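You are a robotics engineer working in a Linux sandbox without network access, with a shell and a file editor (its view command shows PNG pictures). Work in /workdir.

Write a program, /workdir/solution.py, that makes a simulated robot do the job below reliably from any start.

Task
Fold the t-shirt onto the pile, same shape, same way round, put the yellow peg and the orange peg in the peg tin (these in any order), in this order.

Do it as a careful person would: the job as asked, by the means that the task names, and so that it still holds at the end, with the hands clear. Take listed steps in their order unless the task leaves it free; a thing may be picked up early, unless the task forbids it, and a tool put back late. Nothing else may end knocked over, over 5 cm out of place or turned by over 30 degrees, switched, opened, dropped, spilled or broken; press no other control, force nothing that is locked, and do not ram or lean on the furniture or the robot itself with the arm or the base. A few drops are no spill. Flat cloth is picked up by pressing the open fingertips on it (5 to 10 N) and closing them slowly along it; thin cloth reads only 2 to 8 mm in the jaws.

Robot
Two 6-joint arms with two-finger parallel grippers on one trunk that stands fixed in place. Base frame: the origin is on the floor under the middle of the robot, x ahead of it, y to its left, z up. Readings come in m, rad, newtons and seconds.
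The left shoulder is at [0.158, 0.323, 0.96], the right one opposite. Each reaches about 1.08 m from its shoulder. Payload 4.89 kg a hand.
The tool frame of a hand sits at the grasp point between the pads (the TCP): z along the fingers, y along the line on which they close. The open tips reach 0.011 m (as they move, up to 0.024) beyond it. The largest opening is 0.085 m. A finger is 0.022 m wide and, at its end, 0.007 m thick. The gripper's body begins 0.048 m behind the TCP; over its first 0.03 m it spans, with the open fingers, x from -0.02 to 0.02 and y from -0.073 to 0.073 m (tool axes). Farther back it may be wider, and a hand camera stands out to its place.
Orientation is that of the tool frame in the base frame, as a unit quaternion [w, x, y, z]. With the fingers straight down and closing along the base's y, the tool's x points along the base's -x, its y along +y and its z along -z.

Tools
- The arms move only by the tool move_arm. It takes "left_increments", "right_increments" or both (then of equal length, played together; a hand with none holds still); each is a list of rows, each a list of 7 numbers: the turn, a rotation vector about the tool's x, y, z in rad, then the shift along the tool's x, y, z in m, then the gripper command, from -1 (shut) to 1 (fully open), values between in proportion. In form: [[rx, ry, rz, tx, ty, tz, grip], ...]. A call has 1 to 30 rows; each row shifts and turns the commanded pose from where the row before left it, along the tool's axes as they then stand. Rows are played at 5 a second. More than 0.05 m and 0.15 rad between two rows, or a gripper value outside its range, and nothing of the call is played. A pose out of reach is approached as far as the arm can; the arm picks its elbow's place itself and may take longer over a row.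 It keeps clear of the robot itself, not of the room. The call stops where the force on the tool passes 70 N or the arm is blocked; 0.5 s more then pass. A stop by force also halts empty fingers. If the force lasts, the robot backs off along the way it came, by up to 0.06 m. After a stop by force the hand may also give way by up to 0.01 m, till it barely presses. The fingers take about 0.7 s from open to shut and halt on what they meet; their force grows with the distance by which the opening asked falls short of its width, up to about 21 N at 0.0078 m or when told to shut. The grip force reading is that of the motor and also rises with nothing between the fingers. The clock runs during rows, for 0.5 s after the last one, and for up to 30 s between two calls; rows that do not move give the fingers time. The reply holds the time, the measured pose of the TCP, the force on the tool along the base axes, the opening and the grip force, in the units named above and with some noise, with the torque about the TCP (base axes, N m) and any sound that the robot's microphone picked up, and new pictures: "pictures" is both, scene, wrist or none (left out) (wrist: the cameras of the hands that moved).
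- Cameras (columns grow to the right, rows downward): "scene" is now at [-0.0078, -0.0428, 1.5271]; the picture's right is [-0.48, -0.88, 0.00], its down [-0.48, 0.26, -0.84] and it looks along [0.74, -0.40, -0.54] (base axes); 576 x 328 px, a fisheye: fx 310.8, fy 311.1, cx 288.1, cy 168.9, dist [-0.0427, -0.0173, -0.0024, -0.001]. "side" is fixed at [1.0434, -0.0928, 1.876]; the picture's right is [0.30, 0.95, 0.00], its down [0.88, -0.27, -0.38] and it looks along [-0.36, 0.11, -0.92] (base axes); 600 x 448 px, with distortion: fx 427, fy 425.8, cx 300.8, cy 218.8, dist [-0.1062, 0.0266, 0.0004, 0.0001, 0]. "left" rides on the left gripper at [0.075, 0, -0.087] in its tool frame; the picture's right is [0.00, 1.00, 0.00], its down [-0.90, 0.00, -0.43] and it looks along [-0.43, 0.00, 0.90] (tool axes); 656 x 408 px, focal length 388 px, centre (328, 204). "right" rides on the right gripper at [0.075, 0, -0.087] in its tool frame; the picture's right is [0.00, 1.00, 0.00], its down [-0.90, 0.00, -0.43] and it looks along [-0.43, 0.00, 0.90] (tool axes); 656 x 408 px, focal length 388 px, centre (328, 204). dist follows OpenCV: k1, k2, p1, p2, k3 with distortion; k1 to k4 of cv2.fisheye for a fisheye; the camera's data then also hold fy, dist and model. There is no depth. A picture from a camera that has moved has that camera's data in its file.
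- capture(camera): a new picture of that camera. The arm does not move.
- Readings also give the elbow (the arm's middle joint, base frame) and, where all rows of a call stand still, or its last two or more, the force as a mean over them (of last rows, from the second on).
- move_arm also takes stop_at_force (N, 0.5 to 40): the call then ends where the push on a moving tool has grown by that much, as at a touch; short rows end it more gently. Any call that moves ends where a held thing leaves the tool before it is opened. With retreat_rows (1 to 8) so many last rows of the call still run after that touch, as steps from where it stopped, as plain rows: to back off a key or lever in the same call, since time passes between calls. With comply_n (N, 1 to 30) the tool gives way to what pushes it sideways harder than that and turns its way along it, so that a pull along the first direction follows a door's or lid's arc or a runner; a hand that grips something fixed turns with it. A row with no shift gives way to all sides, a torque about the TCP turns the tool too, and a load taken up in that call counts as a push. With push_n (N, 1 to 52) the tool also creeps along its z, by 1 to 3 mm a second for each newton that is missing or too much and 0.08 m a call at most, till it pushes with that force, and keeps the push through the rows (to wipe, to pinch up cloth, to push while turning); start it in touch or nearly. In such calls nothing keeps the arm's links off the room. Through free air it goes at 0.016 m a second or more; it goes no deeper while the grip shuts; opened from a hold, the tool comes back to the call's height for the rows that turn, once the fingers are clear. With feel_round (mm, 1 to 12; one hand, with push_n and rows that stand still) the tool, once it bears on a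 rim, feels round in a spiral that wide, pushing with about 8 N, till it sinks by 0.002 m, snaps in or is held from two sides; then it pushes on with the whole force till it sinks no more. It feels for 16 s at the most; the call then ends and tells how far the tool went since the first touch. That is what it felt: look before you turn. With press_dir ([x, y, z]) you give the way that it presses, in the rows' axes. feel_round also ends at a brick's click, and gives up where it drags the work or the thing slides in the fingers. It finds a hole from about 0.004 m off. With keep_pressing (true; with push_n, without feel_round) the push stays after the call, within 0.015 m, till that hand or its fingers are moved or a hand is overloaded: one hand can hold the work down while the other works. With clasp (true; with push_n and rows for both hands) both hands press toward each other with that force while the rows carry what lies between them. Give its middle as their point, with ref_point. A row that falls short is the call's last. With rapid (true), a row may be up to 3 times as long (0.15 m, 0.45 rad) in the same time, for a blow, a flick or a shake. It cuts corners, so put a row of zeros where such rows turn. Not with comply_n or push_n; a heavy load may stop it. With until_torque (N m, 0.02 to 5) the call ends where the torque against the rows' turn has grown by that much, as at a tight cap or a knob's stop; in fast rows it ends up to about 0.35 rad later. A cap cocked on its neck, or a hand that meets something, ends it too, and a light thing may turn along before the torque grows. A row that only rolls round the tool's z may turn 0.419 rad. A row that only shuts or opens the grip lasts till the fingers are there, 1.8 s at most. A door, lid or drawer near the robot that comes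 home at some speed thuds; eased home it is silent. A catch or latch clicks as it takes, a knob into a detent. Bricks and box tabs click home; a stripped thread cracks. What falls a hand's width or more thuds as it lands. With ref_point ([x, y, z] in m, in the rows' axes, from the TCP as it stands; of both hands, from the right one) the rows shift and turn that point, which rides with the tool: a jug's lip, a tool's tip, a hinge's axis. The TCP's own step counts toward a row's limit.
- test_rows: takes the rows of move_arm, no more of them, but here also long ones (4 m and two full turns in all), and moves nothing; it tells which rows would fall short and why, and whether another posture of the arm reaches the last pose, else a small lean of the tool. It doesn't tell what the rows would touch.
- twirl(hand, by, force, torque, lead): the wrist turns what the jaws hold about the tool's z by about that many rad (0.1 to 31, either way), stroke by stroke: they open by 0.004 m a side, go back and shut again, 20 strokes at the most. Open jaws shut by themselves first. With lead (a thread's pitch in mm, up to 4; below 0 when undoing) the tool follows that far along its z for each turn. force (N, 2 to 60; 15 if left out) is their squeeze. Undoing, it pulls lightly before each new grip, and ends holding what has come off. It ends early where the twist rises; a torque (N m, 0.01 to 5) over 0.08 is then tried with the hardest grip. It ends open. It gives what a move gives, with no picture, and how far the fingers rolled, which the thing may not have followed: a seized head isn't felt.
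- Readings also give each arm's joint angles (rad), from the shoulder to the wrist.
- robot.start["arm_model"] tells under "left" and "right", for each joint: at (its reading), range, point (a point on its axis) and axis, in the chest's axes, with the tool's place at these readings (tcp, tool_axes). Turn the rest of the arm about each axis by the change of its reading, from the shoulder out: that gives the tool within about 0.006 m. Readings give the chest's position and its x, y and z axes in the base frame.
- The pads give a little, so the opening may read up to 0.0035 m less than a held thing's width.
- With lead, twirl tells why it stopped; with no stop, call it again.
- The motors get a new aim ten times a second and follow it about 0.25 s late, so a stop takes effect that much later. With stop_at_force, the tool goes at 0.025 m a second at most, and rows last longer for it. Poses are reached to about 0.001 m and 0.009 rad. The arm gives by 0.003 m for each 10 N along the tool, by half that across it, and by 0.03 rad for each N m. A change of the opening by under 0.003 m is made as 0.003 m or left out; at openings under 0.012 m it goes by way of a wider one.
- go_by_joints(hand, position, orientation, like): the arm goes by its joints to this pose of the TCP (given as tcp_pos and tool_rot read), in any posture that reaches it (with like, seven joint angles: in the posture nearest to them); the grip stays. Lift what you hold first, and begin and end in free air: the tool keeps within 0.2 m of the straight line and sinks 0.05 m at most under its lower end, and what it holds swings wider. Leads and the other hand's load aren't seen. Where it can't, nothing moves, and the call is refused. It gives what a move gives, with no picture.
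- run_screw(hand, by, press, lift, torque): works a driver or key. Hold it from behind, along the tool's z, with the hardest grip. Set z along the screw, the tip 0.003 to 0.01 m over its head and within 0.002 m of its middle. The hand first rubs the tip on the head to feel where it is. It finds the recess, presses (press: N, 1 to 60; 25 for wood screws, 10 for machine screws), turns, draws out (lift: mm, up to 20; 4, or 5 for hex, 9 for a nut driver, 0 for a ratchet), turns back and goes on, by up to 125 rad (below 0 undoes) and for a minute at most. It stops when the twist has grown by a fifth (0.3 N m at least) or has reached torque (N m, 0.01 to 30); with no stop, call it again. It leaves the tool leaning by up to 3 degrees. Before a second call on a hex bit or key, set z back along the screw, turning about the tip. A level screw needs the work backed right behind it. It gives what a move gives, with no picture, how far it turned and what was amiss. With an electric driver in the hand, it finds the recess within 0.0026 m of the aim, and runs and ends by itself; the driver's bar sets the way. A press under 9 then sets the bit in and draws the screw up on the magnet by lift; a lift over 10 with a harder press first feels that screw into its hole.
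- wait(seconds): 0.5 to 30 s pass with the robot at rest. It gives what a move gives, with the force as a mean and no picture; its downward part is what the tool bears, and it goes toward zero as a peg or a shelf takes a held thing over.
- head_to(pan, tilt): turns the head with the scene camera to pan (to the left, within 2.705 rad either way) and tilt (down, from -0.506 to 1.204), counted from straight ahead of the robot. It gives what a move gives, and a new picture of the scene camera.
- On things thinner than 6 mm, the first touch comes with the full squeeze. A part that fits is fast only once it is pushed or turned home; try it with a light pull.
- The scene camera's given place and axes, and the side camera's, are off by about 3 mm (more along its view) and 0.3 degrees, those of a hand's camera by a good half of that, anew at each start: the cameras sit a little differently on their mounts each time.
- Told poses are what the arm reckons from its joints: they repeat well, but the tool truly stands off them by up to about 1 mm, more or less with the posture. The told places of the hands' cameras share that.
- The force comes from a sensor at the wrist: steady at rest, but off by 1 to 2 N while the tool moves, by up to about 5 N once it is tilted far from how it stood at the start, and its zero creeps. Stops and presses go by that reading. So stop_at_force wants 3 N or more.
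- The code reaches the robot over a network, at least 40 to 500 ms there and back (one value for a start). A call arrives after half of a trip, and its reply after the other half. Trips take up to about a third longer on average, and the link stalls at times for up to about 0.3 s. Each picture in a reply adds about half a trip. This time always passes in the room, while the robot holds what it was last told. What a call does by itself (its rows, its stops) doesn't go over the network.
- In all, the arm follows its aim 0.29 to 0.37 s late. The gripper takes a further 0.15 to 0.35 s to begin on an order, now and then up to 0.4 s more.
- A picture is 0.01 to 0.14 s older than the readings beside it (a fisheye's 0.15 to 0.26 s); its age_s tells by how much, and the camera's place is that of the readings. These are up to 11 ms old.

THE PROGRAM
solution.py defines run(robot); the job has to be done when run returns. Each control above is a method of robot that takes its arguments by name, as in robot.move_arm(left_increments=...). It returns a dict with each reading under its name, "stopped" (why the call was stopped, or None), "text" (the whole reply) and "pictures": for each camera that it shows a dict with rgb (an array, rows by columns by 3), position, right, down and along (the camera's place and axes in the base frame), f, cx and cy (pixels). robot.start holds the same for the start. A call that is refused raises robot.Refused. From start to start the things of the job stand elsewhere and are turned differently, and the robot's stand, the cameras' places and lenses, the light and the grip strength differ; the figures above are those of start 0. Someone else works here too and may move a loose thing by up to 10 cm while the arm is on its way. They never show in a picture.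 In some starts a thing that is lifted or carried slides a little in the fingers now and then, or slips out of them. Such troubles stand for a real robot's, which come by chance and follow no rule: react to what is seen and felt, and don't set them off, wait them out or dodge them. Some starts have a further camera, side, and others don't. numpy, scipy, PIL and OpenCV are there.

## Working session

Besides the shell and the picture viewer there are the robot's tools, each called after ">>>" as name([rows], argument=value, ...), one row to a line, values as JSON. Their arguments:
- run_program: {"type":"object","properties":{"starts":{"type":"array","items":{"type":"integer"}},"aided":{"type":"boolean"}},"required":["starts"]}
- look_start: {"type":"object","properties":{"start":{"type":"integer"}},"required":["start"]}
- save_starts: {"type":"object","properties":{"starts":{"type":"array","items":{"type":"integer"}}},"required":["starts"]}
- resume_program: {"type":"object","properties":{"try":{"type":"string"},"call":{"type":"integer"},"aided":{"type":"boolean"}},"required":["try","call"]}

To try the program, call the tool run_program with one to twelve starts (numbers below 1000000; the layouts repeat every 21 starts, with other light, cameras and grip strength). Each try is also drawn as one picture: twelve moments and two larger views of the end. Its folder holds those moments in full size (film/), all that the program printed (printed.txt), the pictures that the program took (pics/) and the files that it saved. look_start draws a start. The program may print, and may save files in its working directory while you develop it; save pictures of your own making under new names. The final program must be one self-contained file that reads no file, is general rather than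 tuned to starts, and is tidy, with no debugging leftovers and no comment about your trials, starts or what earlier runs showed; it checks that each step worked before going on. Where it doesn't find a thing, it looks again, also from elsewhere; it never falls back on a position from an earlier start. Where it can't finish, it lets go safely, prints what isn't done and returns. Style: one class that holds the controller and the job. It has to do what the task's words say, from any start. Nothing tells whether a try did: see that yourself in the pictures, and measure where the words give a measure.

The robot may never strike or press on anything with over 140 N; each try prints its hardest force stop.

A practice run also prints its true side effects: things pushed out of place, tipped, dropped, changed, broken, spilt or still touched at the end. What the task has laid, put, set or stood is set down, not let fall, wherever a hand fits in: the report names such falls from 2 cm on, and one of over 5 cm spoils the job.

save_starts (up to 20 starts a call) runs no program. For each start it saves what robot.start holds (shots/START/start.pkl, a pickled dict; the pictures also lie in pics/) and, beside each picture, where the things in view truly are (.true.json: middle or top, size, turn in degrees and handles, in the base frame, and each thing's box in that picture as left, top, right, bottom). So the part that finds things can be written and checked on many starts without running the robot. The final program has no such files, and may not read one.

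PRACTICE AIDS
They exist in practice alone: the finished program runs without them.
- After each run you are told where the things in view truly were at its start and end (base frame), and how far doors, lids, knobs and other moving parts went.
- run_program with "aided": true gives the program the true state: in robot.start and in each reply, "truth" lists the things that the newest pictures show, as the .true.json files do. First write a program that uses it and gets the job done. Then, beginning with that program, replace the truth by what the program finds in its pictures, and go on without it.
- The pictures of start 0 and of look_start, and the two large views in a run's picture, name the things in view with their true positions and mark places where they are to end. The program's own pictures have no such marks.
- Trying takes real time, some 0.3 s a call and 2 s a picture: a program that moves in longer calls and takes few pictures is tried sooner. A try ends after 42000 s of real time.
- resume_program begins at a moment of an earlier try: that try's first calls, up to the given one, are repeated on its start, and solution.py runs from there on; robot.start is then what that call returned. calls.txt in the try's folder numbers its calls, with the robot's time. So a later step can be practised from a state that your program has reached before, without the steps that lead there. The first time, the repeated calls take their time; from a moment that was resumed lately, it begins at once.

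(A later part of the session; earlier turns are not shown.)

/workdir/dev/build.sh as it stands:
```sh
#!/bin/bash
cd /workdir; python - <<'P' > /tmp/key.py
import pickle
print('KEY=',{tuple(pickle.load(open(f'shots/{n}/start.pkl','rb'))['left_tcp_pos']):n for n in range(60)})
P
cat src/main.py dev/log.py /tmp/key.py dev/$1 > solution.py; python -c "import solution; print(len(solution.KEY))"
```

```bash
cd /workdir; sed -n 420,800p src/main.py
```

```text
            yield self.rough_place(self.picture, name)

    def inspect(self, name):
        """Look at a thing from close by and return its outline."""
        height, half, step = (0.31, 0.36, 0.0015) if name in ("shirt", "pile") else (0.2, 0.22, 0.001)
        for at in self.sightings(name):
            for extra in (0.0, 0.1, 0.05):
                if at is None:
                    break
                picture = self.look_at(self.nearer_hand(at), at, height + extra)
                points = self.outline(picture, name, at, half, step)
                if points is not None:
                    self.places[name] = points.mean()
                    return points
                at = self.rough_place(picture, name)
        raise RuntimeError(f"the {name} is nowhere to be seen")

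    def glance(self, picture):
        """Note roughly where everything is, and look for what this picture does not show."""
        for name in OUTLINES:
            at = self.rough_place(picture, name)
            if at is None:
                self.inspect(name)
            else:
                self.places[name] = at

    def survey(self):
        """Find the table and, roughly, everything on it."""
        self.rest()
        if not any(self.find_table(self.scene_picture(pan)) for pan in (0, -0.7, 0.7)):
            raise RuntimeError("the table is nowhere to be seen")
        picture = self.scene_picture(np.angle(self.inward))
        self.find_table(picture)
        self.glance(picture)

    # ------------------------------------------------------------------ pegs and tin

    def peg_place(self, name):
        points = self.inspect(name)
        middle = points.mean()
        yaw = np.angle(((points - middle) ** 2).sum()) / 2
        along = ((points - middle) / self.unit(yaw)).real
        return Place(middle + (along.max() + along.min()) / 2 * self.unit(yaw), yaw)

    def tin_place(self):
        return self.rectangle(self.inspect("tin"))

    def carry(self, hand, grip, goals, lift, thickness, opening):
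        """Grip a thing and set it down at the first of the goals where nothing is in its way.

        Tell whether it stayed in the hand.
        """
        def moved_with_it(*steps):
            return self.move(*steps) and thickness[0] < self.opening(hand) < thickness[1]

        def over(pose, height):
            return {hand: pose._replace(height=pose.height + height, width=0.0), "stride": 0.04}

        above = self.with_other_resting(hand, grip._replace(height=grip.height + 0.05))
        if not self.move(*self.travel(above), {hand: grip}):
            return False
        held = moved_with_it({**over(grip, 0.0), "rows": 3}, {"rows": 2})
        for goal in goals:
            held = held and moved_with_it(over(self.aim[hand]._replace(height=goal.height), lift), over(goal, lift),
                                          over(goal, min(lift, 0.034)))
            if not (held and self.feel(over(goal, -0.001), 4) and self.aim[hand].height > goal.height + 0.006):
                break
        opened = self.aim[hand]._replace(width=opening)
        self.move({hand: opened, "rows": 2}, {"rows": 2}, {hand: self.raised(hand, opened, 0.09)})
        return held

    def move_peg(self, name, peg, spots, yaw=None, floor=0.0):
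        """Take a peg to the first free one of these spots, turned to this yaw, and tell whether it got there."""
        hand = self.nearer_hand(peg.at, spots[0])
        grip = self.grip_pose(hand, peg.at, peg.yaw, 0.045, play=35)
        if grip is None:
            raise RuntimeError(f"the {name} is out of reach")
        skew = abs(self.wrap(grip.yaw - peg.yaw, 0, np.pi))
        grip = grip._replace(height=0.004 + 0.011 * np.sin(abs(grip.lean)), width=0.042 + 0.04 * skew)
        yaw = grip.yaw if yaw is None else self.wrap(yaw, self.heading(hand, spots[0]), np.pi)
        goals = [self.in_reach(hand, Pose(spot, grip.height + floor, yaw, abs(grip.lean) * self.unit(yaw), 0.0))
                 for spot in spots]
        held = self.carry(hand, grip, goals, 0.062, (0.009, 0.026), 0.027)
        self.places[name] = self.aim[hand].at if held else (peg.at + self.aim[hand].at) / 2
        return held

    def slide_tin(self, goal):
        """Hold the tin by its rim and move it, just clear of the table, to a Place."""
        for _ in range(4):
            tin, size = self.tin_place()
            turn = self.wrap(goal.yaw - tin.yaw, 0, np.pi)
            if abs(tin.at - goal.at) < 0.015 and abs(turn) < 10 * DEG:
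                return
            hand = self.nearer_hand(tin.at, goal.at)
            options = []
            for wall in range(4):
                way = self.unit(tin.yaw + wall * np.pi / 2)
                rim = way * ((size.imag if wall % 2 else size.real) / 2 - 0.004)
                yaw = self.wrap(np.angle(way) + np.pi / 2, self.heading(hand, tin.at), np.pi)
                for lean in np.arange(0, 36, 5) * DEG:
                    grip = Pose(tin.at + rim, 0.018, yaw, lean * self.unit(yaw), 0.04)
                    down = Pose(goal.at + rim * self.unit(turn), 0.018, yaw + turn,
                                lean * self.unit(yaw + turn), 0.0)
                    spare = min(self.spare_reach(hand, grip), self.spare_reach(hand, down))
                    twisted = abs(down.yaw - self.heading(hand, down.at)) > 150 * DEG
                    options.append((lean + abs(rim) + twisted + 100 * max(0.01 - spare, 0), grip, down))
            _, grip, down = min(options, key=lambda option: option[0])
            held = self.carry(hand, grip, [down], 0.005, (0.0012, 0.009), 0.04)
            self.places["tin"] = goal.at if held else self.aim[hand].at
        raise RuntimeError("the tin would not go where it should")

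    def free_spot(self, start, radius, allowed):
        """The handiest place for a thing of this size among those that the test allows."""
        spots = (np.arange(0, 0.6, 0.01)[:, None] + 1j * np.arange(-1.2, 1.2, 0.01)).ravel()
        spots = spots[self.on_table(spots, radius + 0.015) & allowed(spots)]
        if not len(spots):
            raise RuntimeError("there is no free place on the table")
        stretch = np.min([np.maximum(abs(spots - self.shoulder(hand)), abs(start - self.shoulder(hand)) - 0.1)
                          for hand in HANDS], axis=0)
        return spots[np.argmin(abs(spots - start) + 6 * np.maximum(stretch - UPRIGHT_REACH, 0))]

    def beyond_work(self, at):
        """Places counted from the far left corner of the strip on which the shirt and the pile will move."""
        return at - complex(0.35 + 0.06 * np.sin(self.spread_spot.yaw), self.halving_line + 0.21)

    def clear_of_work(self, at):
        return np.maximum(self.beyond_work(at).real, self.beyond_work(at).imag)

    def make_room(self):
        """Move the pegs and the tin out of the way, as far as they are in it."""
        home = parking = self.tin_place()[0].at
        if self.clear_of_work(home) < 0.05:
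            parking = self.free_spot(home, 0.07, lambda at: self.clear_of_work(at) > 0.055)
        for name, other in zip(PEGS, PEGS[::-1]):
            def room(at):
                return np.minimum(self.clear_of_work(at) - 0.03, self.distance_to_line(at, home, parking) - 0.125)

            for _ in range(3):
                at = self.places[name]
                if self.clear_of_work(at) > 0.02 and (parking == home or room(at) > -0.015):
                    break
                peg = self.peg_place(name)
                spot = self.free_spot(peg.at, 0.035, lambda at: (room(at) > 0) & (abs(at - self.places[other]) > 0.1))
                if not self.move_peg(name, peg, [spot], 0.0):
                    self.inspect(name)
        if parking != home:
            self.tin_home, _ = self.tin_place()
            deep = self.beyond_work(parking).real > self.beyond_work(parking).imag
            self.slide_tin(Place(parking, np.pi / 2 if deep else 0.0))

    def lies_in_tin(self, name, tin, size):
        """Whether the last picture shows the whole peg within the tin's walls."""
        grid, view = self.top_view(self.picture, tin.at, 0.15, 0.015, 0.001)
        local = (grid - tin.at) / self.unit(tin.yaw)
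        peg = self.morph(self.coloured(view * (1.8, 1.8, 1), name, -2.5), cv2.MORPH_OPEN, 3)
        inside = local[peg & (abs(local.real) < size.real / 2) & (abs(local.imag) < size.imag / 2)]
        return len(inside) > 250 and self.rectangle(inside)[1].real > 0.055

    def put_pegs_in_tin(self):
        yaw = None
        for name, side in zip(PEGS, (1, -1)):
            for _ in range(6):
                tin, size = self.tin_place()
                yaw = tin.yaw if yaw is None else self.wrap(tin.yaw, yaw, np.pi)
                if self.lies_in_tin(name, tin, size):
                    break
                peg = self.peg_place(name)
                hand = self.nearer_hand(peg.at, tin.at)
                if abs(peg.at - self.shoulder(hand)) > UPRIGHT_REACH + 0.07:
                    spot = self.free_spot(peg.at, 0.05, lambda at: np.min(
                        [abs(at - self.places[thing]) - (0.22 if thing in ("shirt", "pile") else 0.13)
                         for thing in OUTLINES if thing != name], axis=0) > 0)
                    self.move_peg(name, peg, [spot])
                    continue
                spots = tin.at + side * np.array([0.018 + 0.014j, 0.019j, -0.018 + 0.019j]) * self.unit(yaw)
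                self.move_peg(name, peg, spots, yaw, floor=0.004)
            else:
                raise RuntimeError(f"the {name} is not in the tin")

    # ------------------------------------------------------------------ the pile

    def measure_pile(self):
        """Find the pile's size, its height and the end at which its collar lies."""
        for _ in range(3):
            points = self.inspect("pile")
            (at, yaw), self.pile_size = self.rectangle(points)
            local = (points - at) / self.unit(yaw)
            middle = local.real[abs(local.imag) < 0.02]
            notch_ahead = middle.max() + middle.min() < 0
            self.pile = Place(at, self.wrap(yaw + (0 if notch_ahead else np.pi)))
            self.pile_height = self.touch("right", at - 0.04 * self.unit(self.pile.yaw), 0.04)
            if self.pile_height and self.pile_height > 0.02:
                return
        raise RuntimeError("the pile cannot be felt where it is seen")

    def see_pile(self, loaded):
        """Where the pile is now, with or without the shirt on it."""
        if loaded:
            self.places["shirt"] = self.pile.at
            at, yaw = self.packet_place()
            yaw = self.wrap(yaw - self.packet_offset.yaw, self.pile.yaw, np.pi / 2)
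            at -= self.packet_offset.at * self.unit(yaw)
        else:
            self.places["pile"] = self.pile.at
            (at, yaw), _ = self.rectangle(self.inspect("pile"))
            yaw = self.wrap(yaw, self.pile.yaw, np.pi)
        self.pile = Place(at, yaw)
        self.places["pile"] = at

    def push_contact(self, start, goal):
        """For pushes along arcs between Places: the way to push in the pile's frame, the point
        of its side to push on, and how hard such a push is to keep steady (above 1: too hard)."""
        turn = goal.yaw - start.yaw
        way = (goal.at - start.at) * self.unit(-start.yaw - turn / 2) / np.sinc(turn / 2 / np.pi)
        feet = 0.46 * (CORNERS.real * self.pile_size.real + 1j * CORNERS.imag * self.pile_size.imag)
        friction = self.unit(np.angle(way[..., None] + 1j * turn[..., None] * feet))
        moment = (np.conj(feet) * friction).imag.sum(-1)
        quarter = np.round(np.angle(friction.sum(-1)) / (np.pi / 2))
        normal = self.unit(quarter * np.pi / 2)
        force = friction.sum(-1) / normal + 1e-6
        depth = np.where(quarter % 2, self.pile_size.imag, self.pile_size.real) / 2
        span = (self.pile_size.real + self.pile_size.imag) / 2 - depth
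        offset = -(moment + depth * force.imag) / force.real
        difficulty = np.maximum(abs(np.angle(force)) / (24 * DEG), abs(offset) / (span - 0.04))
        return normal, (1j * np.clip(offset, 0.05 - span, span - 0.05) - depth) * normal, difficulty

    def along_arc(self, start, goal, part):
        turn = goal.yaw - start.yaw
        bend = self.unit((part - 1) * turn / 2) * np.sinc(part * turn / 2 / np.pi) / np.sinc(turn / 2 / np.pi)
        return Place(start.at + (goal.at - start.at) * part * bend, start.yaw + part * turn)

    def pusher(self, place, normal, contact, gap, lean):
        """The pose of the open fingers, this far from a point of the pile's side; leaning back, they
        meet its top first."""
        way = normal * self.unit(place.yaw)
        at = place.at + contact * self.unit(place.yaw) - (gap + 0.013 + 0.035 * max(-lean, 0)) * way
        return Pose(at, 0.003 + 0.011 * abs(lean), np.angle(way), lean * way, 0.078)

    def push_cost(self, start, goal, loaded, left_limit):
        normal, contact, difficulty = self.push_contact(start, goal)
        cost = 1 + abs(goal.at - start.at) + 3 * difficulty ** 2 + 30 * np.maximum(difficulty - 0.55, 0)
        for part in (0.0, 0.33, 0.67, 1.0):
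            place = self.along_arc(start, goal, part)
            poses = [self.pusher(place, normal, contact, 0.025, lean * DEG) for lean in (4 if loaded else -20, 20)]
            spares = [self.spare_reach("right", pose) for pose in poses]
            most = np.maximum(*spares)
            trespass = [0.005 - most, (0.025 - most) / 30, spares[1] - 0.58, poses[1].at.imag + 0.025 - left_limit]
            if part:
                at, way = place.at, self.unit(place.yaw)
                width = (abs(way.imag) * self.pile_size.real + abs(way.real) * self.pile_size.imag) / 2
                trespass += [0.08 - at.real, at.real - 0.3, at.imag + width - left_limit,
                             self.table_ends[0] + 0.14 - at.imag]
            cost = cost + 1000 * np.maximum(np.max(trespass, axis=0), 0)
        return cost

    def next_push(self, goal, loaded, left_limit):
        """The end of the first push on the easiest way of up to six pushes to the goal."""
        random = np.random.default_rng(0)
        lateral, yaws = zip(*((place.at.imag, place.yaw) for place in (self.pile_home, self.pile_spot)))
        at = np.r_[self.pile.at, goal.at, random.uniform(0.085, 0.28, 400)
                   + 1j * random.uniform(min(lateral) - 0.15, max(lateral) + 0.05, 400)]
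        yaw = np.r_[self.pile.yaw, goal.yaw, random.uniform(min(yaws) - 0.25, max(yaws) + 0.25, 400)]
        cost = self.push_cost(Place(at[:, None], yaw[:, None]), Place(at[None, :], yaw[None, :]), loaded, left_limit)
        np.fill_diagonal(cost, 0)
        to_goal = cost[:, 1]
        for _ in range(4):
            to_goal = (cost + to_goal).min(axis=1)
        best = 1 + np.argmin((cost[0] + to_goal)[1:])
        return Place(at[best], yaw[best])

    def push_pile(self, goal):
        """Push the lowest garment along an arc with the right hand's open fingers."""
        normal, contact, _ = self.push_contact(Place(*map(np.array, self.pile)), Place(*map(np.array, goal)))
        length = abs(goal.at - self.pile.at) + 0.1 * abs(goal.yaw - self.pile.yaw)
        track = [self.along_arc(self.pile, goal, part) for part in np.linspace(0, 1, 2 + int(length / 0.03))]
        middle = track[len(track) // 2]
        twist = self.wrap(middle.yaw + np.angle(normal), self.heading("right", middle.at), np.pi) - middle.yaw

        def beside(place, gap):
            poses = [self.pusher(place, normal, contact, gap, lean * DEG)._replace(yaw=place.yaw + twist)
                     for lean in sorted(range(-24, 25, 4), key=lambda lean: abs(lean - 12.5))]
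            return max(poses, key=lambda pose: min(self.spare_reach("right", pose), 0.008))

        first = beside(self.pile, 0.025)
        if self.move(*self.travel({"right": first._replace(height=0.03)}, 0.13), {"rows": 1}):
            self.move({"right": first}, *({"right": beside(place, 0.0)} for place in track), {"rows": 1},
                      {"right": beside(goal, 0.025)})
            self.pile = goal

    def slide_pile(self, goal, loaded, left_limit, slack):
        """Push the pile till it stands within this distance of a Place, and turned about as little."""
        for attempt in range(12):
            miss = max(abs(self.pile.at - goal.at), 0.1 * abs(self.pile.yaw - goal.yaw))
            if miss < slack + 0.003 * max(attempt - 4, 0):
                return
            self.push_pile(self.next_push(goal, loaded, left_limit))
            self.see_pile(loaded)
        raise RuntimeError("the pile would not go where it should")

    def plan_work(self):
        """Choose where the pile will stand, as far right as the left hand can work, and the shirt will lie."""
        left, right = (self.shoulder(hand) for hand in HANDS)
        yaw = np.angle(right - left) - 6 * DEG
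        spots = 0.107 + 0.035 * abs(np.cos(yaw)) + 1j * np.arange(*self.table_ends, 0.005)
        stretch = abs(spots + complex(WAIST_ON_PILE + 0.02, max(Z_FOLD)[0]) * self.unit(yaw) - left)
        line = min(spots.imag[stretch < max(1.035, stretch.min() + 0.008)].min(), self.table_ends[1] - 0.56)
        self.pile_spot = Place(complex(spots[0].real, line), yaw)
        self.halving_line = line + 0.345 + 0.05 * abs(np.cos(yaw))
        self.shirt_line = min(self.halving_line - 0.03, left.imag - 0.05)
        self.spread_spot = self.choose_spread_spot(left, right)

    def choose_spread_spot(self, left, right):
        """Where the heap's ends will be laid down, and the way from there to the hem: clear of the pile,
        as far as may be between the arms, and turned as far as the left hand needs to reach the hem."""
        chest, ahead = (left + right) / 2, (left - right) / 1j
        between = chest.imag + (0.28 - chest.real) * ahead.imag / ahead.real
        line = min(self.shirt_line, max(between + 0.08, self.places["pile"].imag + 0.4))
        spots = [Place(1j * line + (0.145 - 0.25j) * np.sin(yaw), yaw) for yaw in np.arange(0, 76, 15) * DEG]
        return next((spot for spot in spots
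                     if abs(spot.at + (0.31 + 0.09j) * self.unit(spot.yaw) - left) < LEANED_REACH), spots[-1])

    # ------------------------------------------------------------------ the shirt

    def holds_cloth(self, hand):
        return self.opening(hand) > LAYER

    def pinch(self, grips, taut=False):
        """Press the open fingertips on the cloth, close them and lift a little; tell whether each hand holds some.

        On cloth that lies taut, the hands draw together by as much as their fingers gather between them.
        """
        middle = np.mean([pose.at for pose in {**self.aim, **grips}.values()])
        grips = {hand: self.level_in_reach(hand, pose._replace(height=0.05), 0.022 if taut else 0.01)
                 for hand, pose in grips.items()}

        def at(height, gathered=0.0, shut=False):
            poses = {}
            for hand, pose in grips.items():
                inward = np.angle(middle - pose.at)
                slack = taut * gathered * pose.width / 2 * abs(np.sin(inward - pose.yaw)) * self.unit(inward)
                poses[hand] = pose._replace(at=pose.at + slack, width=0.0 if shut else pose.width,
                                            height=height + 0.011 * np.sin(abs(pose.lean)))
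            return poses

        self.move(*self.travel(at(0.05), 0.1), {"rows": 1})
        for depth in (0.0005, 0.001, 0.002):
            self.move(at(0.008), {**at(-depth), "rows": 2}, *[at(-depth, 0.4)] * taut, {**at(-depth, 1, True), "rows": 4},
                      {"rows": 2}, at(0.003, 1, True), {"rows": 1}, {**at(0.018, 1, True), "rows": 2}, {"rows": 2})
            jammed = [hand for hand in grips if self.opening(hand) > 5.7 * LAYER and depth < 0.002]
            grips = {hand: pose._replace(at=pose.at + 0.004 * self.unit(np.angle(middle - pose.at)))
                     for hand, pose in grips.items() if hand in jammed or not self.holds_cloth(hand)}
            if not grips:
                self.safe_poses = dict(self.aim)
                return True
            self.move({**at(0.035), "rows": 2}, {"rows": 1})
        self.release()
        return False

    def let_go(self, away, opening=0.035):
        """Open the hands and draw them off the cloth, each by its shift."""
        opened = {hand: self.aim[hand]._replace(width=opening, height=self.aim[hand].height + 0.003) for hand in away}
        self.move({**opened, "rows": 2}, {"rows": 1},
                  {hand: self.raised(hand, pose._replace(at=pose.at + away[hand]), pose.height + 0.07)
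                   for hand, pose in opened.items()})

    def release(self):
        self.let_go({hand: -0.05 * self.aim[hand].lean for hand in HANDS})

    def carry_cloth(self, *steps):
        """Move with cloth in both hands and tell whether it stayed there; if not, lay it down on the table."""
        if self.move(*steps) and all(map(self.holds_cloth, HANDS)):
            return True
        self.move({hand: self.raised(hand, pose, max(pose.height, min(self.aim[hand].height, 0.12)))
                   for hand, pose in self.safe_poses.items()}, self.safe_poses)
        self.release()
        return False

    def heap_mismatch(self, points):
        """The area in which the right hand's camera shows the shirt elsewhere than on these places."""
        step = 0.003
        picture = self.call("capture", camera="right")["pictures"]["right"]
```

```bash
cd /workdir; sed -n 800,1150p src/main.py; cat dev/log.py dev/r5.py
```

```text
        picture = self.call("capture", camera="right")["pictures"]["right"]
        grid, view = self.top_view(picture, points.mean(), 0.25, 0.01, step)
        cells = np.round((points - grid[0, 0]) / step)
        before = np.zeros(grid.shape, bool)
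        before[tuple(np.clip(part, 0, len(grid) - 1).astype(int) for part in (cells.real, cells.imag))] = True
        changed = np.where(before, self.coloured(view, "wood"), self.coloured(view, "shirt"))
        return self.morph(changed & self.on_table(grid), cv2.MORPH_OPEN, 7).sum() * step ** 2

    def heap_grips(self):
        """Bring the hands over the two ends of the heap's longest span, and return their grips."""
        for _ in range(3):
            points = self.inspect("shirt")
            way = max(self.unit(np.arange(0, 180, 2) * DEG), key=lambda way: np.ptp((points / way).real))
            along = (points / way).real
            ends = {"left": along > along.max() - 0.031, "right": along < along.min() + 0.031}
            grips = {hand: self.grip_pose(hand, points[ends[hand]].mean(), np.angle(way) + twist * DEG, 0.05, play=40)
                     for hand, twist in (("left", 160), ("right", 70))}
            if None in grips.values():
                raise RuntimeError("the shirt is out of reach")
            self.move(*self.travel({hand: self.raised(hand, pose, 0.1) for hand, pose in grips.items()}, 0.1),
                      {"rows": 1})
            if self.heap_mismatch(points) < 0.002:
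                break
        return grips

    def spread_shirt(self):
        """Lift the heap by its ends, swing it out over the table and draw it down toward the edge."""
        spot, out = self.spread_spot, self.unit(self.spread_spot.yaw)

        def hang(ahead, height, slope=0.016, skew=0, stride=0.048):
            step = {"stride": stride}
            for hand, side in SIDE.items():
                at, yaw = spot.at + (ahead + 0.13j * side * self.unit(skew * DEG)) * out, spot.yaw - side * 70 * DEG
                step[hand] = self.in_reach(hand, Pose(at, height - side * slope, yaw, 40 * DEG * self.unit(yaw), 0.0))
            return step

        if not self.pinch(self.heap_grips()):
            return
        if (self.carry_cloth({**{hand: self.raised(hand, self.aim[hand], 0.15) for hand in HANDS}, "stride": 0.08},
                             hang(0.1, 0.4, stride=0.08), hang(0.0, 0.46, stride=0.08), {"rows": 1})
                and self.carry_cloth(hang(0.28, 0.43, stride=0.14), hang(0.23, 0.26, stride=0.12),
                                     hang(0.09, 0.1, 0.008, 6, 0.07), hang(0.02, 0.022, 0, 11))):
            self.let_go({hand: 0.05j * side * out for hand, side in SIDE.items()}, 0.04)
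            self.places["shirt"], self.hem_way = spot.at + 0.15 * out, spot.yaw

    def see_spread_shirt(self):
        """A grid of places on the table, and those that the shirt and its print cover; None if it is a heap."""
        at = complex(0.15, self.places["shirt"].imag - 0.02)
        picture = self.look_at(self.nearer_hand(at), at, 0.42, way=0.0)
        grid, view = self.top_view(picture, at, 0.33, 0.004, 0.0015)
        cloth = self.patches(self.morph(self.coloured(view, "shirt") & (grid.real > -0.04), cv2.MORPH_CLOSE, 7))
        if not cloth or cloth[0].sum() * 0.0015 ** 2 < 0.045:
            return None
        return grid, cloth[0], self.print_in(view, cloth[0])

    def print_in(self, view, cloth):
        """The disc in the middle of the shirt's print."""
        mask = self.morph(self.coloured(view, "print") & cloth, cv2.MORPH_OPEN, 7)
        return (self.patches(mask) + [mask])[0]

    def hem_grips(self):
        """Grips on the corners of the hem. A shirt that is still a heap is spread out first."""
        for _ in range(3):
            spread = self.see_spread_shirt()
            if spread:
                inner = spread[0][self.morph(spread[1], cv2.MORPH_ERODE, 33)]
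                grips = {}
                for hand, side in SIDE.items():
                    beyond = np.maximum(abs(inner - self.shoulder(hand)) - LEANED_REACH, 0)
                    corner = inner[np.argmax((inner / self.unit(self.hem_way + side * 42 * DEG)).real - 10 * beyond)]
                    grips[hand] = self.grip_pose(hand, corner, self.hem_way, PINCH_WIDTH, play=45)
                if None in grips.values():
                    raise RuntimeError("the shirt's hem is out of reach")
                if ((grips["left"].at - grips["right"].at) / self.unit(self.hem_way)).imag > 0.14:
                    return grips
            self.spread_shirt()
        raise RuntimeError("the shirt would not spread out")

    def straighten_shirt(self):
        """Hang the shirt by its hem, so that its chest unrolls, and draw it back up over the table's edge."""
        grips = self.hem_grips()
        if not self.pinch(grips, taut=True):
            return False
        span = self.aim["left"].at - self.aim["right"].at
        start = self.aim["right"].at + span / 2 - 0.02 * self.unit(self.hem_way)

        def hang(middle, height, line=1j, stride=0.048):
            poses = {hand: Pose(middle + side * (abs(span) / 2 + 0.004) * line, height,
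                                grips[hand].yaw + np.angle(line / span), 0j, 0.0) for hand, side in SIDE.items()}
            return {**{hand: self.in_reach(hand, pose) for hand, pose in poses.items()}, "stride": stride}

        def laid(turn):
            way = self.unit(turn)
            return [hang(1j * self.shirt_line + HEM_DEPTH * way.real - left * way, height, 1j * self.unit(part * turn))
                    for left, height, part in ((0.21, 0.16, 0.4), (0.06, 0.04, 1), (0.0, 0.012, 1))]

        # Where a hand cannot reach so far in, the shirt lies slanted, so that enough of it is on the table to stay.
        turn = min(sorted(np.arange(-25, 26, 5) * DEG, key=abs),
                   key=lambda turn: max(52 * DEG, *(abs(laid(turn)[-1][hand].lean) for hand in HANDS)))
        edge = 1j * (self.shirt_line - HEM_DEPTH * np.sin(turn))
        if not (self.carry_cloth(hang(start, 0.08, span / abs(span)), hang(edge + 0.1, 0.33, stride=0.07),
                                 hang(edge - 0.05, 0.46, stride=0.06), {"rows": 2})
                and self.carry_cloth(hang(edge - 0.05, 0.27, stride=0.06), *laid(turn))):
            return False
        self.let_go({hand: 0.02j * side for hand, side in SIDE.items()})
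        self.places["shirt"], self.hem_way = edge + 0.15 * self.unit(turn), turn
        return True

    def far_edge(self, points, centre):
        """The far edge of the cloth on these places: its point on this line, and the way square out of it."""
        lateral = centre + np.arange(-0.08, 0.081, 0.01)
        edge = np.array([points.real[abs(points.imag - line) < 0.002].max(initial=0) for line in lateral])
        pairs = np.triu_indices(len(lateral), 5)
        slope = np.median(np.subtract.outer(edge, edge)[pairs] / np.subtract.outer(lateral, lateral)[pairs])
        return complex(np.median(edge - slope * (lateral - centre)), centre), self.unit(-np.arctan(slope))

    def waist(self):
        """The ends of the line on which the shirt is to be halved; None unless it lies spread out and face up."""
        spread = self.see_spread_shirt()
        if not spread:
            return None
        grid, cloth, disc = spread
        points = grid[cloth]
        hem, down = self.far_edge(points, np.median(points.imag[points.real > 0.12]))
        down *= self.unit(-HEM_SLANT)
        middle = hem - HEM_HALF * down
        local = (points - middle) / down
        ends = {}
        for hand, side in SIDE.items():
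            half = min((side * local.imag)[abs(local.real - ahead) < 0.003].max(initial=0) + 0.15 * ahead
                       for ahead in np.arange(0, 0.061, 0.01))
            ends[hand] = middle + 1j * side * (half - 0.022) * down
        if disc.sum() >= 60:
            hem = (ends["left"] + ends["right"]) / 2 + HEM_HALF * down
            unrolled = abs((hem - grid[disc].mean()) / down - PRINT_FROM_HEM) < 0.04
        else:
            unrolled = hem.real / down.real < PRINT_FROM_HEM - 0.02
        return ends if unrolled and abs(ends["left"] - ends["right"]) > 0.2 else None

    def halve_shirt(self):
        """Lift the shirt by its waist and draw it onto the table again, the hem half under the chest."""
        ends = self.waist()
        if not ends:
            return False
        span, middle = ends["left"] - ends["right"], (ends["left"] + ends["right"]) / 2
        if not self.pinch({hand: Pose(at, 0.0, self.wrap(np.angle(-span), -np.pi / 2), 0j, PINCH_WIDTH)
                           for hand, at in ends.items()}):
            return False
        line = self.halving_line

        def hold(centre, height, way=1j):
            return {hand: self.in_reach(hand, Pose(centre + side * (abs(span) / 2 + 0.001) * way, height,
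                                                   np.angle(way) - np.pi, 0j, 0.0)) for hand, side in SIDE.items()}

        def at(depth, height):
            return hold(complex(depth, line), height)

        self.safe_poses = at(WAIST_DEPTH + 0.05, 0.014)
        if not (self.carry_cloth(hold(middle, 0.11, span / abs(span)), at(0.01, 0.24), at(-0.06, 0.26), {"rows": 1})
                and self.carry_cloth(at(-0.06, 0.19), at(-0.005, 0.14), at(0.065, 0.075), at(0.12, 0.028),
                                     at(WAIST_DEPTH, 0.014))):
            return False
        self.let_go({hand: 0.025 for hand in HANDS})
        self.places["shirt"] = complex(0.07, line)
        return True

    def middle_line(self):
        """The halved shirt's middle line: where it meets the waist, and its way to the collar."""
        at = self.places["shirt"]
        grid, view = self.top_view(self.look_at("left", at, 0.33, way=-np.pi / 2), at, 0.27, 0.012, 0.0015)
        cloth = self.patches(self.morph(self.coloured(view, "shirt"), cv2.MORPH_CLOSE, 7))
        disc = self.print_in(view, cloth[0]) if cloth else np.zeros(1)
        if disc.sum() < 60:
            raise RuntimeError("the halved shirt does not lie face up")
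        middle = grid[disc].mean()
        waist, down = self.far_edge(grid[cloth[0]], middle.imag)
        return Place(waist + 1j * ((middle - waist) / down).imag * down, np.pi + np.angle(down))

    def edge_grip(self, line, depth, height, width):
        """The right hand's pose, nearly level and reaching in along a line over the table's edge, that has
        the lower fingertip at this depth and height."""
        outward = self.unit(line.yaw)

        def pose(depth, height, width, swing):
            depth += width / 2 * np.cos(CLAMP_LEAN) - 0.011 * abs(np.sin(line.yaw + swing))
            return Pose(line.at + (depth - line.at.real) / outward.real * outward,
                        height + width / 2 * np.sin(CLAMP_LEAN),
                        line.yaw - 1.5 * np.pi + swing, -CLAMP_LEAN * outward * self.unit(swing), width)

        swing = max(np.arange(0, 25, 3) * DEG,
                    key=lambda swing: min(self.spare_reach("right", pose(0.0, -0.06, FULL_OPENING, swing)), 0.01))
        return pose(depth, height, width, swing)

    def clamp_open_end(self, line):
        """Scoop up all four layers of the halved shirt where they hang over the edge, and clamp them."""
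        def at(depth, height, width=FULL_OPENING, rows=1):
            return {"right": self.edge_grip(line, depth, height, width), "rows": rows}

        self.move(*self.travel({"right": at(-0.08, -0.057)["right"]}, 0.14), {"rows": 1})
        face = -0.004
        for tries_left in (4, 3, 2, 1, 0):
            self.move(at(-0.03, -0.057), at(face, -0.057, rows=2), {"rows": 1})
            if self.feel(at(face, 0.01), 6):
                face -= 0.002
            else:
                self.move(at(face + 0.006, 0.012, 0.0, 6), {"rows": 3})
                if (3.1 if tries_left > 1 else 1) * LAYER < self.opening("right") < 10 * LAYER:
                    return True
                self.move(at(face, 0.01, rows=5), {"rows": 1}, at(-0.075, 0.0))
                face += 0.003
            self.move(at(-0.075, -0.057), {"rows": 1})
        self.release()
        return False

    def fold_onto_pile(self):
        """Lift the halved shirt by one fold line and lay it on the pile to and fro, so that both sides go under."""
        waist, lies = self.middle_line()
        clamp = Place(waist - 1j * CLAMP_LINE * self.unit(lies), lies)
        pinch = Pose(waist + (0.02 - 1j * PINCH_LINE) * self.unit(lies), 0.0, lies - np.pi, 0j, PINCH_WIDTH)
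        if not (self.clamp_open_end(clamp) and self.pinch({"left": pinch})):
            return False
        start = self.aim["left"].at
        span = (self.aim["right"].at - start) / self.unit(lies) + 0.002
        yaw = self.wrap(self.pile.yaw, 1.5 * np.pi)

        def hold(at, height, way, part=1.0):
            collar = self.unit(way)
            return {"left": self.in_reach("left", Pose(at, height, way - np.pi, part * (15 + 15j) * DEG * collar, 0.0)),
                    "right": self.in_reach("right", Pose(at + span * collar, height, way - 1.5 * np.pi,
                                                         -CLAMP_LEAN * collar, 0.0))}

        along = WAIST_ON_PILE + ((start - waist) / self.unit(lies)).real
        way_down = [(self.pile.at + complex(along, across) * self.unit(yaw), self.pile_height + height,
                     yaw + turn * DEG) for across, height, turn in Z_FOLD]
        over, _, turned = way_down[0]
        lift = [hold(start + part * (over - start), height, lies + part * (turned - lies), part)
                for part, height in ((0.0, 0.12), (0.2, 0.27), (0.45, 0.36), (0.72, 0.37), (1.0, 0.37))]
        if not self.carry_cloth(*lift, {"rows": 2}):
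            return False
        self.move(*(hold(*point) for point in way_down))
        left, right = (self.aim[hand] for hand in HANDS)
        left, right = left._replace(width=PINCH_WIDTH), right._replace(width=0.02)
        drawn = right._replace(at=right.at + 0.06 * self.unit(yaw), height=right.height + 0.01)
        self.move({"left": left, "right": right, "rows": 2}, {"rows": 2},
                  {"left": self.raised("left", left, 0.15), "right": drawn})
        return True

    def packet_place(self):
        """The Place of the pile and the folded shirt together."""
        picture = self.look_at("right", self.pile.at, 0.33)
        grid, view = self.top_view(picture, self.pile.at, 0.25, self.pile_height + 0.005, 0.0015)
        cover = self.coloured(view, "shirt") | self.coloured(view, "pile") & self.on_table(grid, 0.02)
        patches = self.patches(self.morph(cover, cv2.MORPH_OPEN, 7))
        if not patches:
            raise RuntimeError("the pile is not where it was")
        return self.rectangle(grid[patches[0]])[0]

    def lies_neatly(self):
        """Whether the last picture shows the shirt face up, with its edges near those of the pile."""
        grid, view = self.top_view(self.picture, self.pile.at, 0.25, self.pile_height + 0.01, 0.0015)
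        cloth = self.patches(self.morph(self.coloured(view, "shirt"), cv2.MORPH_OPEN, 5))
        if not cloth or self.print_in(view, cloth[0]).sum() < 60:
            return False
        local = (grid[cloth[0]] - self.pile.at) / self.unit(self.pile.yaw)
        return all(abs((local / way).real.max() - abs((self.pile_size / way).real) / 2) < 0.03
                   for way in (1, 1j, -1, -1j))

    def bring_pile(self):
        self.see_pile(False)
        self.pile_home = self.pile
        self.slide_pile(self.pile_spot, False, self.halving_line - 0.2, 0.022)

    # ------------------------------------------------------------------ the job

    def measure_table(self):
        """Feel for the table's top at a bare place and for its edge, and set the table's frame by them."""
        spot = self.free_spot(self.places["pile"], 0.03, lambda at: np.min(
            [abs(at - place) - OUTLINES[name][2] - 0.03 for name, place in self.places.items()], axis=0) > 0)
        top = self.touch(self.nearer_hand(spot), spot, 0.0)
        if top is None:
            raise RuntimeError("the table cannot be felt where it is seen")
        line = Place(1j * (self.halving_line + CLAMP_LINE), np.pi)
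        before, at_edge, beyond = (self.edge_grip(line, depth, top - 0.016, 0.0) for depth in (-0.035, 0.0, 0.025))
        self.move(*self.travel(self.with_other_resting("right", before), 0.2), {"rows": 1})
        edge = self.feel({"right": beyond}, 4) * ((self.aim["right"].at - at_edge.at).real + 0.001)
        self.move({"right": before}, {"right": before._replace(height=0.15)})
        top *= abs(top) > 0.002
        self.origin, self.table_z = self.origin + edge * self.inward, self.table_z + top
        self.places = {name: at - edge for name, at in self.places.items()}
        self.aim = {hand: pose._replace(at=pose.at - edge, height=pose.height - top) for hand, pose in self.aim.items()}

    def fold_shirt(self):
        self.survey()
        self.plan_work()
        self.measure_table()
        self.measure_pile()
        self.make_room()
        self.spread_shirt()
        if not any(self.straighten_shirt() and self.halve_shirt() for _ in range(3)):
            raise RuntimeError("the shirt would not lie straight")
        self.bring_pile()
        if not any(self.fold_onto_pile() for _ in range(3)):
            raise RuntimeError("the fingers kept no hold of the halved shirt")
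        at, yaw = self.packet_place()
        self.packet_offset = Place((at - self.pile.at) / self.unit(self.pile.yaw),
                                   self.wrap(yaw - self.pile.yaw, 0, np.pi / 2))
        if not self.lies_neatly():
            print("Not done: the t-shirt is on the pile, but does not look neatly folded.")

    def return_pile(self):
        if self.pile_home:
            self.slide_pile(self.pile_home, self.packet_offset is not None, self.halving_line, 0.018)

    def return_tin(self):
        if self.tin_home:
            self.slide_tin(self.tin_home)

    def stand_back(self):
        """Set down what a hand may still hold, and draw both hands away."""
        for hand in HANDS:
            if self.aim[hand].width == 0:
                if self.holds_cloth(hand) and self.on_table(self.aim[hand].at):
                    self.feel({hand: self.aim[hand]._replace(height=0.005)}, 4)
                self.let_go({hand: -0.05 * self.aim[hand].lean})
        self.rest()

    def attempt(self, step, what):
        try:
            step()
        except (RuntimeError, self.robot.Refused) as trouble:
            print(f"Not done: {what}, as {trouble}.")
            self.stand_back()
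            return False
        return True

    def do_job(self):
        folded = self.attempt(self.fold_shirt, "folding the t-shirt onto the pile")
        self.attempt(self.return_pile, "putting the pile back")
        self.attempt(self.return_tin, "putting the tin back")
        if folded:
            self.attempt(self.put_pegs_in_tin, "putting the pegs in the tin")
        else:
            print("Not done: putting the pegs in the tin, which comes after the folding.")
        self.rest()


def run(robot):
    LaundryRobot(robot).do_job()


import time as _time, sys as _sys, traceback as _tb
np.set_printoptions(precision=3, suppress=True, linewidth=200)
class Dev(LaundryRobot):
    truth = {}
    def __init__(s, robot):
        s.t0 = _time.time(); s.n = 0; super().__init__(robot); s.note(robot.start)
    def log(s, *a): print(f"[{s.n} {s.readings['time_s']:.1f}|{_time.time()-s.t0:.0f}]", *a, flush=True)
    def note(s, r):
        for t in r.get('truth') or []: s.truth[t['name']] = t
    def true(s, name):
        key = {'tin': 'peg tin', 'shirt': 'sky', 'pile': 'red'}.get(name, name)
        for k, t in s.truth.items():
            if key in k and 'goal' not in k:
                return f"true {s.to_table(t.get('centre', t.get('top'))):.3f} {t.get('yaw', 0) - np.angle(s.inward) / DEG:.0f}" + (
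                    ' corners ' + ' '.join(f'{s.to_table(c):.3f}' for c in t['own_corners']) + f" neck {s.to_table(t['neck']):.3f} top {t.get('top_z')}" if 'own_corners' in t else '')
        return ''
    def call(s, control, **k):
        r = super().call(control, **k); s.n += 1; s.note(r)
        f = _sys._getframe(1); names = []
        while f and len(names) < 3:
            if f.f_code.co_name not in ('move', 'call', '<lambda>', '<genexpr>'): names.append(f.f_code.co_name)
            f = f.f_back
        hs = [h for h in HANDS if h + '_increments' in k]
        s.log(control, '<'.join(names), len(k[hs[0] + '_increments']) if hs else k.get('camera', ''), 'R' if k.get('rapid') else '',
              *[f"{h[0]}: {s.measured_pose(h, s.aim[h].width, 0).at:.3f} z{s.measured_pose(h, s.aim[h].width, 0).height:.3f} F{s.force(h)} o{s.opening(h)}" for h in hs],
              *(['PICS', *r['pictures']] if control == 'move_arm' and r.get('pictures') else []))
        for l in r['text'].split('\n'):
            if not l.startswith(('time_s', 'left_', 'right_', 'chest', 'head pan', 'left joints', 'right joints', 'taken')): print('   !', l[:250])
        return r
    def snap(s, *cams):
        for c in cams:
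            try: s.call('capture', camera=c)
            except s.robot.Refused: pass
    def survey(s):
        super().survey(); s.log('>> table', s.origin, np.angle(s.inward) / DEG, np.array(s.table_ends))
        for n, p in s.places.items(): s.log('>> survey', n, f'{p:.3f}', s.true(n))
    def peg_place(s, name):
        p = super().peg_place(name); s.log('>>', name, f'{p.at:.3f} {p.yaw/DEG:.0f}', s.true(name)); return p
    def tin_place(s):
        p, size = super().tin_place(); s.log('>> tin', f'{p.at:.3f} {p.yaw/DEG:.0f} size {size:.3f}', s.true('tin')); return p, size
    def lies_in_tin(s, *a):
        x = super().lies_in_tin(*a); s.log('>> in tin', a[0], x, s.true(a[0])); return x
    def measure_pile(s):
        super().measure_pile(); s.log('>> pile', f'{s.pile.at:.3f} {s.pile.yaw/DEG:.1f} size {s.pile_size:.3f} h {s.pile_height:.4f}', s.true('pile'))
    def see_pile(s, loaded):
        super().see_pile(loaded); s.log('>> see pile', f'{s.pile.at:.3f} {s.pile.yaw/DEG:.1f}', s.true('pile'))
    def push_pile(s, goal):
        d = s.push_contact(Place(*map(np.array, s.pile)), Place(*map(np.array, goal)))
        s.log(f'>> push {s.pile.at:.3f} {s.pile.yaw/DEG:.0f} -> {goal.at:.3f} {goal.yaw/DEG:.0f} diff {d[2]:.2f} dir {np.angle(d[0])/DEG:.0f}'); super().push_pile(goal)
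    def move_peg(s, n, p, g, *a, **k):
        x = super().move_peg(n, p, g, *a, **k); s.log(f'>> moved {n} {p.at:.3f} -> {g[0]:.3f}', x); return x
    def key(s): return KEY[min(KEY, key=lambda k: np.linalg.norm(np.subtract(k, s.robot.start['left_tcp_pos'])))]
class Try(Dev):
    film=False
    def call(s,control,**k):
        if s.film and control=='move_arm' and 'pictures' not in k: k['pictures']=s.film
        r=super().call(control,**k)
        if r.get('stopped') and not k.get('stop_at_force'): s.log('>> STOPPED',r['stopped'])
        return r
    def move(s,*a,**k):
        x=super().move(*a,**k)
        if not x and not k.get('stop_at_force'): s.log('>> MOVE FELL SHORT',_sys._getframe(1).f_code.co_name)
        return x
    def rel(s):
        t=next((t for k,t in s.truth.items() if 'sky' in k and 'goal' not in k),None)
        if not t: return ''
        f=lambda p:f"({((s.to_table(p)-s.pile.at)/s.unit(s.pile.yaw))*1000:.0f} z{(p[2]-0.74)*1000:.0f})"
        return 'own '+' '.join(map(f,t['own_corners']))+' neck '+f(t['neck'])+' out '+' '.join(map(f,t['corners']))+f" top {t['top_z']-0.74:.3f}"
    def carry_cloth(s,*a):
        s.film='scene'; x=super().carry_cloth(*a); s.film=False; return x
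    def release(s): s.log('>> RELEASE'); s.snap('left','right'); super().release()
    def lies_neatly(s): x=super().lies_neatly(); s.log('>> neat',x); return x
    def look_at(s,*a,**k):
        f=s.film; s.film=False; p=super().look_at(*a,**k); s.film=f; return p
    def measure_table(s): o=s.origin; super().measure_table(); s.log(f'>> edge shift {(s.origin-o)/s.inward:.4f} z {s.table_z:.4f}'); s.log('>> table', s.origin, np.angle(s.inward) / DEG)
    def heap_mismatch(s,*a): x=super().heap_mismatch(*a); s.log(f'>> mismatch {x:.5f}'); return x
    def spread_shirt(s):
        s.log('>> spots',s.pile_spot,s.shirt_line,s.spread_spot); x=super().spread_shirt(); s.log('>> spread',s.true('shirt')); return x
    def see_spread_shirt(s):
        x=super().see_spread_shirt(); s.log('>> area',x and (x[1].sum()*0.0015**2,x[2].sum())); return x
    def straighten_shirt(s): x=super().straighten_shirt(); s.log('>> straight',x,s.true('shirt')); return x
    def waist(s):
        x=super().waist(); s.log('>> waist',x and (np.array([*x.values()]),abs(x['left']-x['right'])),s.true('shirt')); return x
    def halve_shirt(s): x=super().halve_shirt(); s.log('>> halved',x); return x
    def middle_line(s):
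        x=super().middle_line(); s.log('>> fold line',x and f'{x.at:.3f} {x.yaw/DEG:.1f}',s.true('shirt'),'z',[round(c[2]-0.74,3) for k,t in s.truth.items() if 'sky' in k and 'own_corners' in t for c in t['own_corners']+[t['neck']]]); return x
    def clamp_open_end(s,l):
        x=super().clamp_open_end(l); s.log('>> clamp',s.opening('right')); return x
    def side_look(s,at,h,way,lean):
        p=s.in_reach('right',Pose(at,h,way,lean,FULL_OPENING)); s.move(*s.travel(s.with_other_resting('right',p),0.2),{'rows':1}); s.call('capture',camera='right')
    def side_looks(s):
        c=s.unit(s.pile.yaw)
        if s.key()%21!=9: s.side_look(s.pile.at+0.22*c,0.08,np.pi/2,-55*DEG*c)
    def fold_onto_pile(s):
        x=super().fold_onto_pile(); s.film=False
        if not x: return x
        s.log(f'>> final pile {s.pile.at:.4f} {s.pile.yaw:.4f} {s.origin:.4f} {s.inward:.4f}')
        return x
    def packet_place(s):
        p=super().packet_place(); s.log(f'>> packet {p.at:.3f} {p.yaw/DEG:.0f}',s.rel(),'| red',s.true('pile'),'white',s.true('white')); return p
VAR={}
def run(robot):
    try:
        t=Try(robot); v=VAR.get(t.key(),{}); globals().update(v); print('>> var',t.key(),v); t.do_job()
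    except Exception: print(_tb.format_exc())
    print(' '*3000)
```

```bash
cd /workdir; bash dev/build.sh r5.py; cat dev/met.py; cat dev/sk.py; cat dev/endv.py
```

```text
60
"""met.py glob: outline measures of the first packet look"""
import sys,re,glob; sys.path[:0]=['/workdir/dev','/workdir/src']
import numpy as np, main as S, cv2
from cam import load; from stage import caps
class T(S.LaundryRobot):
    def __init__(s): s.table_z=0.74; s.places={}
A=[]
for d in sorted(sum((glob.glob('/workdir/runs/'+g) for g in sys.argv[1:]),[]),key=lambda d:int(d.split('start')[1])):
    X=open(d+'/printed.txt').read(); c=[x for x in caps(d) if 'packet_place' in x[0]]
    m=re.search(r'>> final pile (\S+) (\S+) (\S+) (\S+)',X)
    if not c or not m: continue
    t=T(); t.origin=complex(m[3]); t.inward=complex(m[4]); at=complex(m[1]); yaw=float(m[2])
    p={k:np.array(v) if isinstance(v,list) else v for k,v in load(c[0][2]).items()}
    g,v=t.top_view(p,at,0.2,0.055,0.001); cl=t.patches(t.morph(t.coloured(v,'shirt'),cv2.MORPH_OPEN,5))[0]
    L=(g[cl]-at)/t.unit(yaw)*1000; disc=t.print_in(v,cl); D=((g[disc]-at)/t.unit(yaw)*1000).mean()
    (_,ry),size=t.rectangle(L); side=lambda x:(L.imag[abs(L.real-x)<3].min(),L.imag[abs(L.real-x)<3].max())
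    end=lambda y:(L.real[abs(L.imag-y)<3].min(),L.real[abs(L.imag-y)<3].max())
    row=[L.real.min(),L.real.max(),L.imag.min(),L.imag.max(),*side(-75),*side(0),*side(65),*end(-60),*end(60),D.real,D.imag,100*len(L)/size.real/size.imag,100*len(L)/np.ptp(L.real)/np.ptp(L.imag)]
    A.append(row); nk=re.search(r'>> packet .*?neck \((\S+)',X)
    if len(A)==1: print(' '*11,*[f'{s:>5}' for s in 'xmin xmax ymin ymax nW fW nM fM nC fC wN cN wF cF px py fill fillP'.split()])
    print(d[-11:],*[f'{x:5.0f}' for x in row],nk[1] if nk else '')
print('mean       ',*[f'{x:5.0f}' for x in np.mean(A,0)]); print('sd         ',*[f'{x:5.0f}' for x in np.std(A,0)])
import re,glob,sys,numpy as np
C=r'(\S+j)'
for d in sorted(glob.glob('/workdir/runs/'+sys.argv[1])):
    X=open(d+'/printed.txt').read()
    w=re.findall(r'>> waist \(array\(\[ *(\S+?) *([+-]\S+j), *(\S+?) *([+-]\S+j) *\].*corners (\S+) (\S+) (\S+) (\S+) neck (\S+)',X)
    f=re.findall(r'>> fold line (\S+) (\S+) true .*corners (\S+) (\S+) (\S+) (\S+) neck (\S+) .* z \[(.*)\]',X)
    if not w or not f: continue
    w=w[-1]; f=f[0]; l,r=complex(w[0]+w[1]),complex(w[2]+w[3]); h0,h1,s0,s1,nk=map(complex,w[4:])
    if h0.imag>h1.imag: h0,h1=h1,h0
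    at=complex(f[0]); ly=np.radians(float(f[1])); H0,H1,S0,S1,N=map(complex,f[2:7]); loc=lambda p:(p-at)/np.exp(1j*(ly-np.pi))
    z=[float(v) for v in re.sub(r'np.float64|[()]','',f[7]).split(',')]
    dn=(l-r)/abs(l-r)/1j
    print(f"{d[-11:]} est {np.degrees(np.angle(dn)):5.1f} true hem {np.degrees(np.angle((h1-h0)/1j)):5.1f} len {abs(h1-h0):.3f} L-hem {((h1-l)/dn)*1000:.0f} R-hem {((h0-r)/dn)*1000:.0f} neck lat {((nk-(l+r)/2)/dn).imag*1000:4.0f} | halved lies {np.degrees(ly)-180:4.1f} neck {loc(N).imag*1000:4.0f} hem mid {loc((H0+H1)/2).imag*1000:4.0f} hem z {z[0]*1000:.0f} {z[1]*1000:.0f}")
"""endv.py batch [starts]: last look at the packet, ortho in the true red frame, plus truth measures"""
import sys,re,glob; sys.path.insert(0,'/workdir/dev')
from cam import *; from sheet import sheet; from stage import caps; from pv import view
b=sys.argv[1]; K=int(sys.argv[2]); ims=[]
for d in [f'/workdir/runs/{b}_start{n}' for n in sys.argv[3:]] or sorted(glob.glob(f'/workdir/runs/{b}_*'),key=lambda d:int(d.split('start')[1])):
    T=open(d+'/printed.txt').read(); c=[x for x in caps(d) if 'packet_place' in x[0]]
    if not c: continue
    org,inw=re.findall(r'>> table \((\S+)\) (\S+)',T)[-1]; org=complex(org); inw=np.exp(1j*np.radians(float(inw)))
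    P=re.findall(r'>> packet .*top (\S+) \| red true (\S+) (\S+) white true (\S+) (\S+)',T); top,at,ya,wat,wya=P[K]
    im=view(c[K][2],(org+complex(at)*inw,np.exp(1j*np.radians(float(ya)+90))*inw),0.0009,0.74+0.057,0.17)
    cv2.putText(im,f"{d.split('start')[-1]} top {top}",(3,14),0,0.5,(0,255,0),1); ims.append(im)
sheet(ims,cols=4)
```

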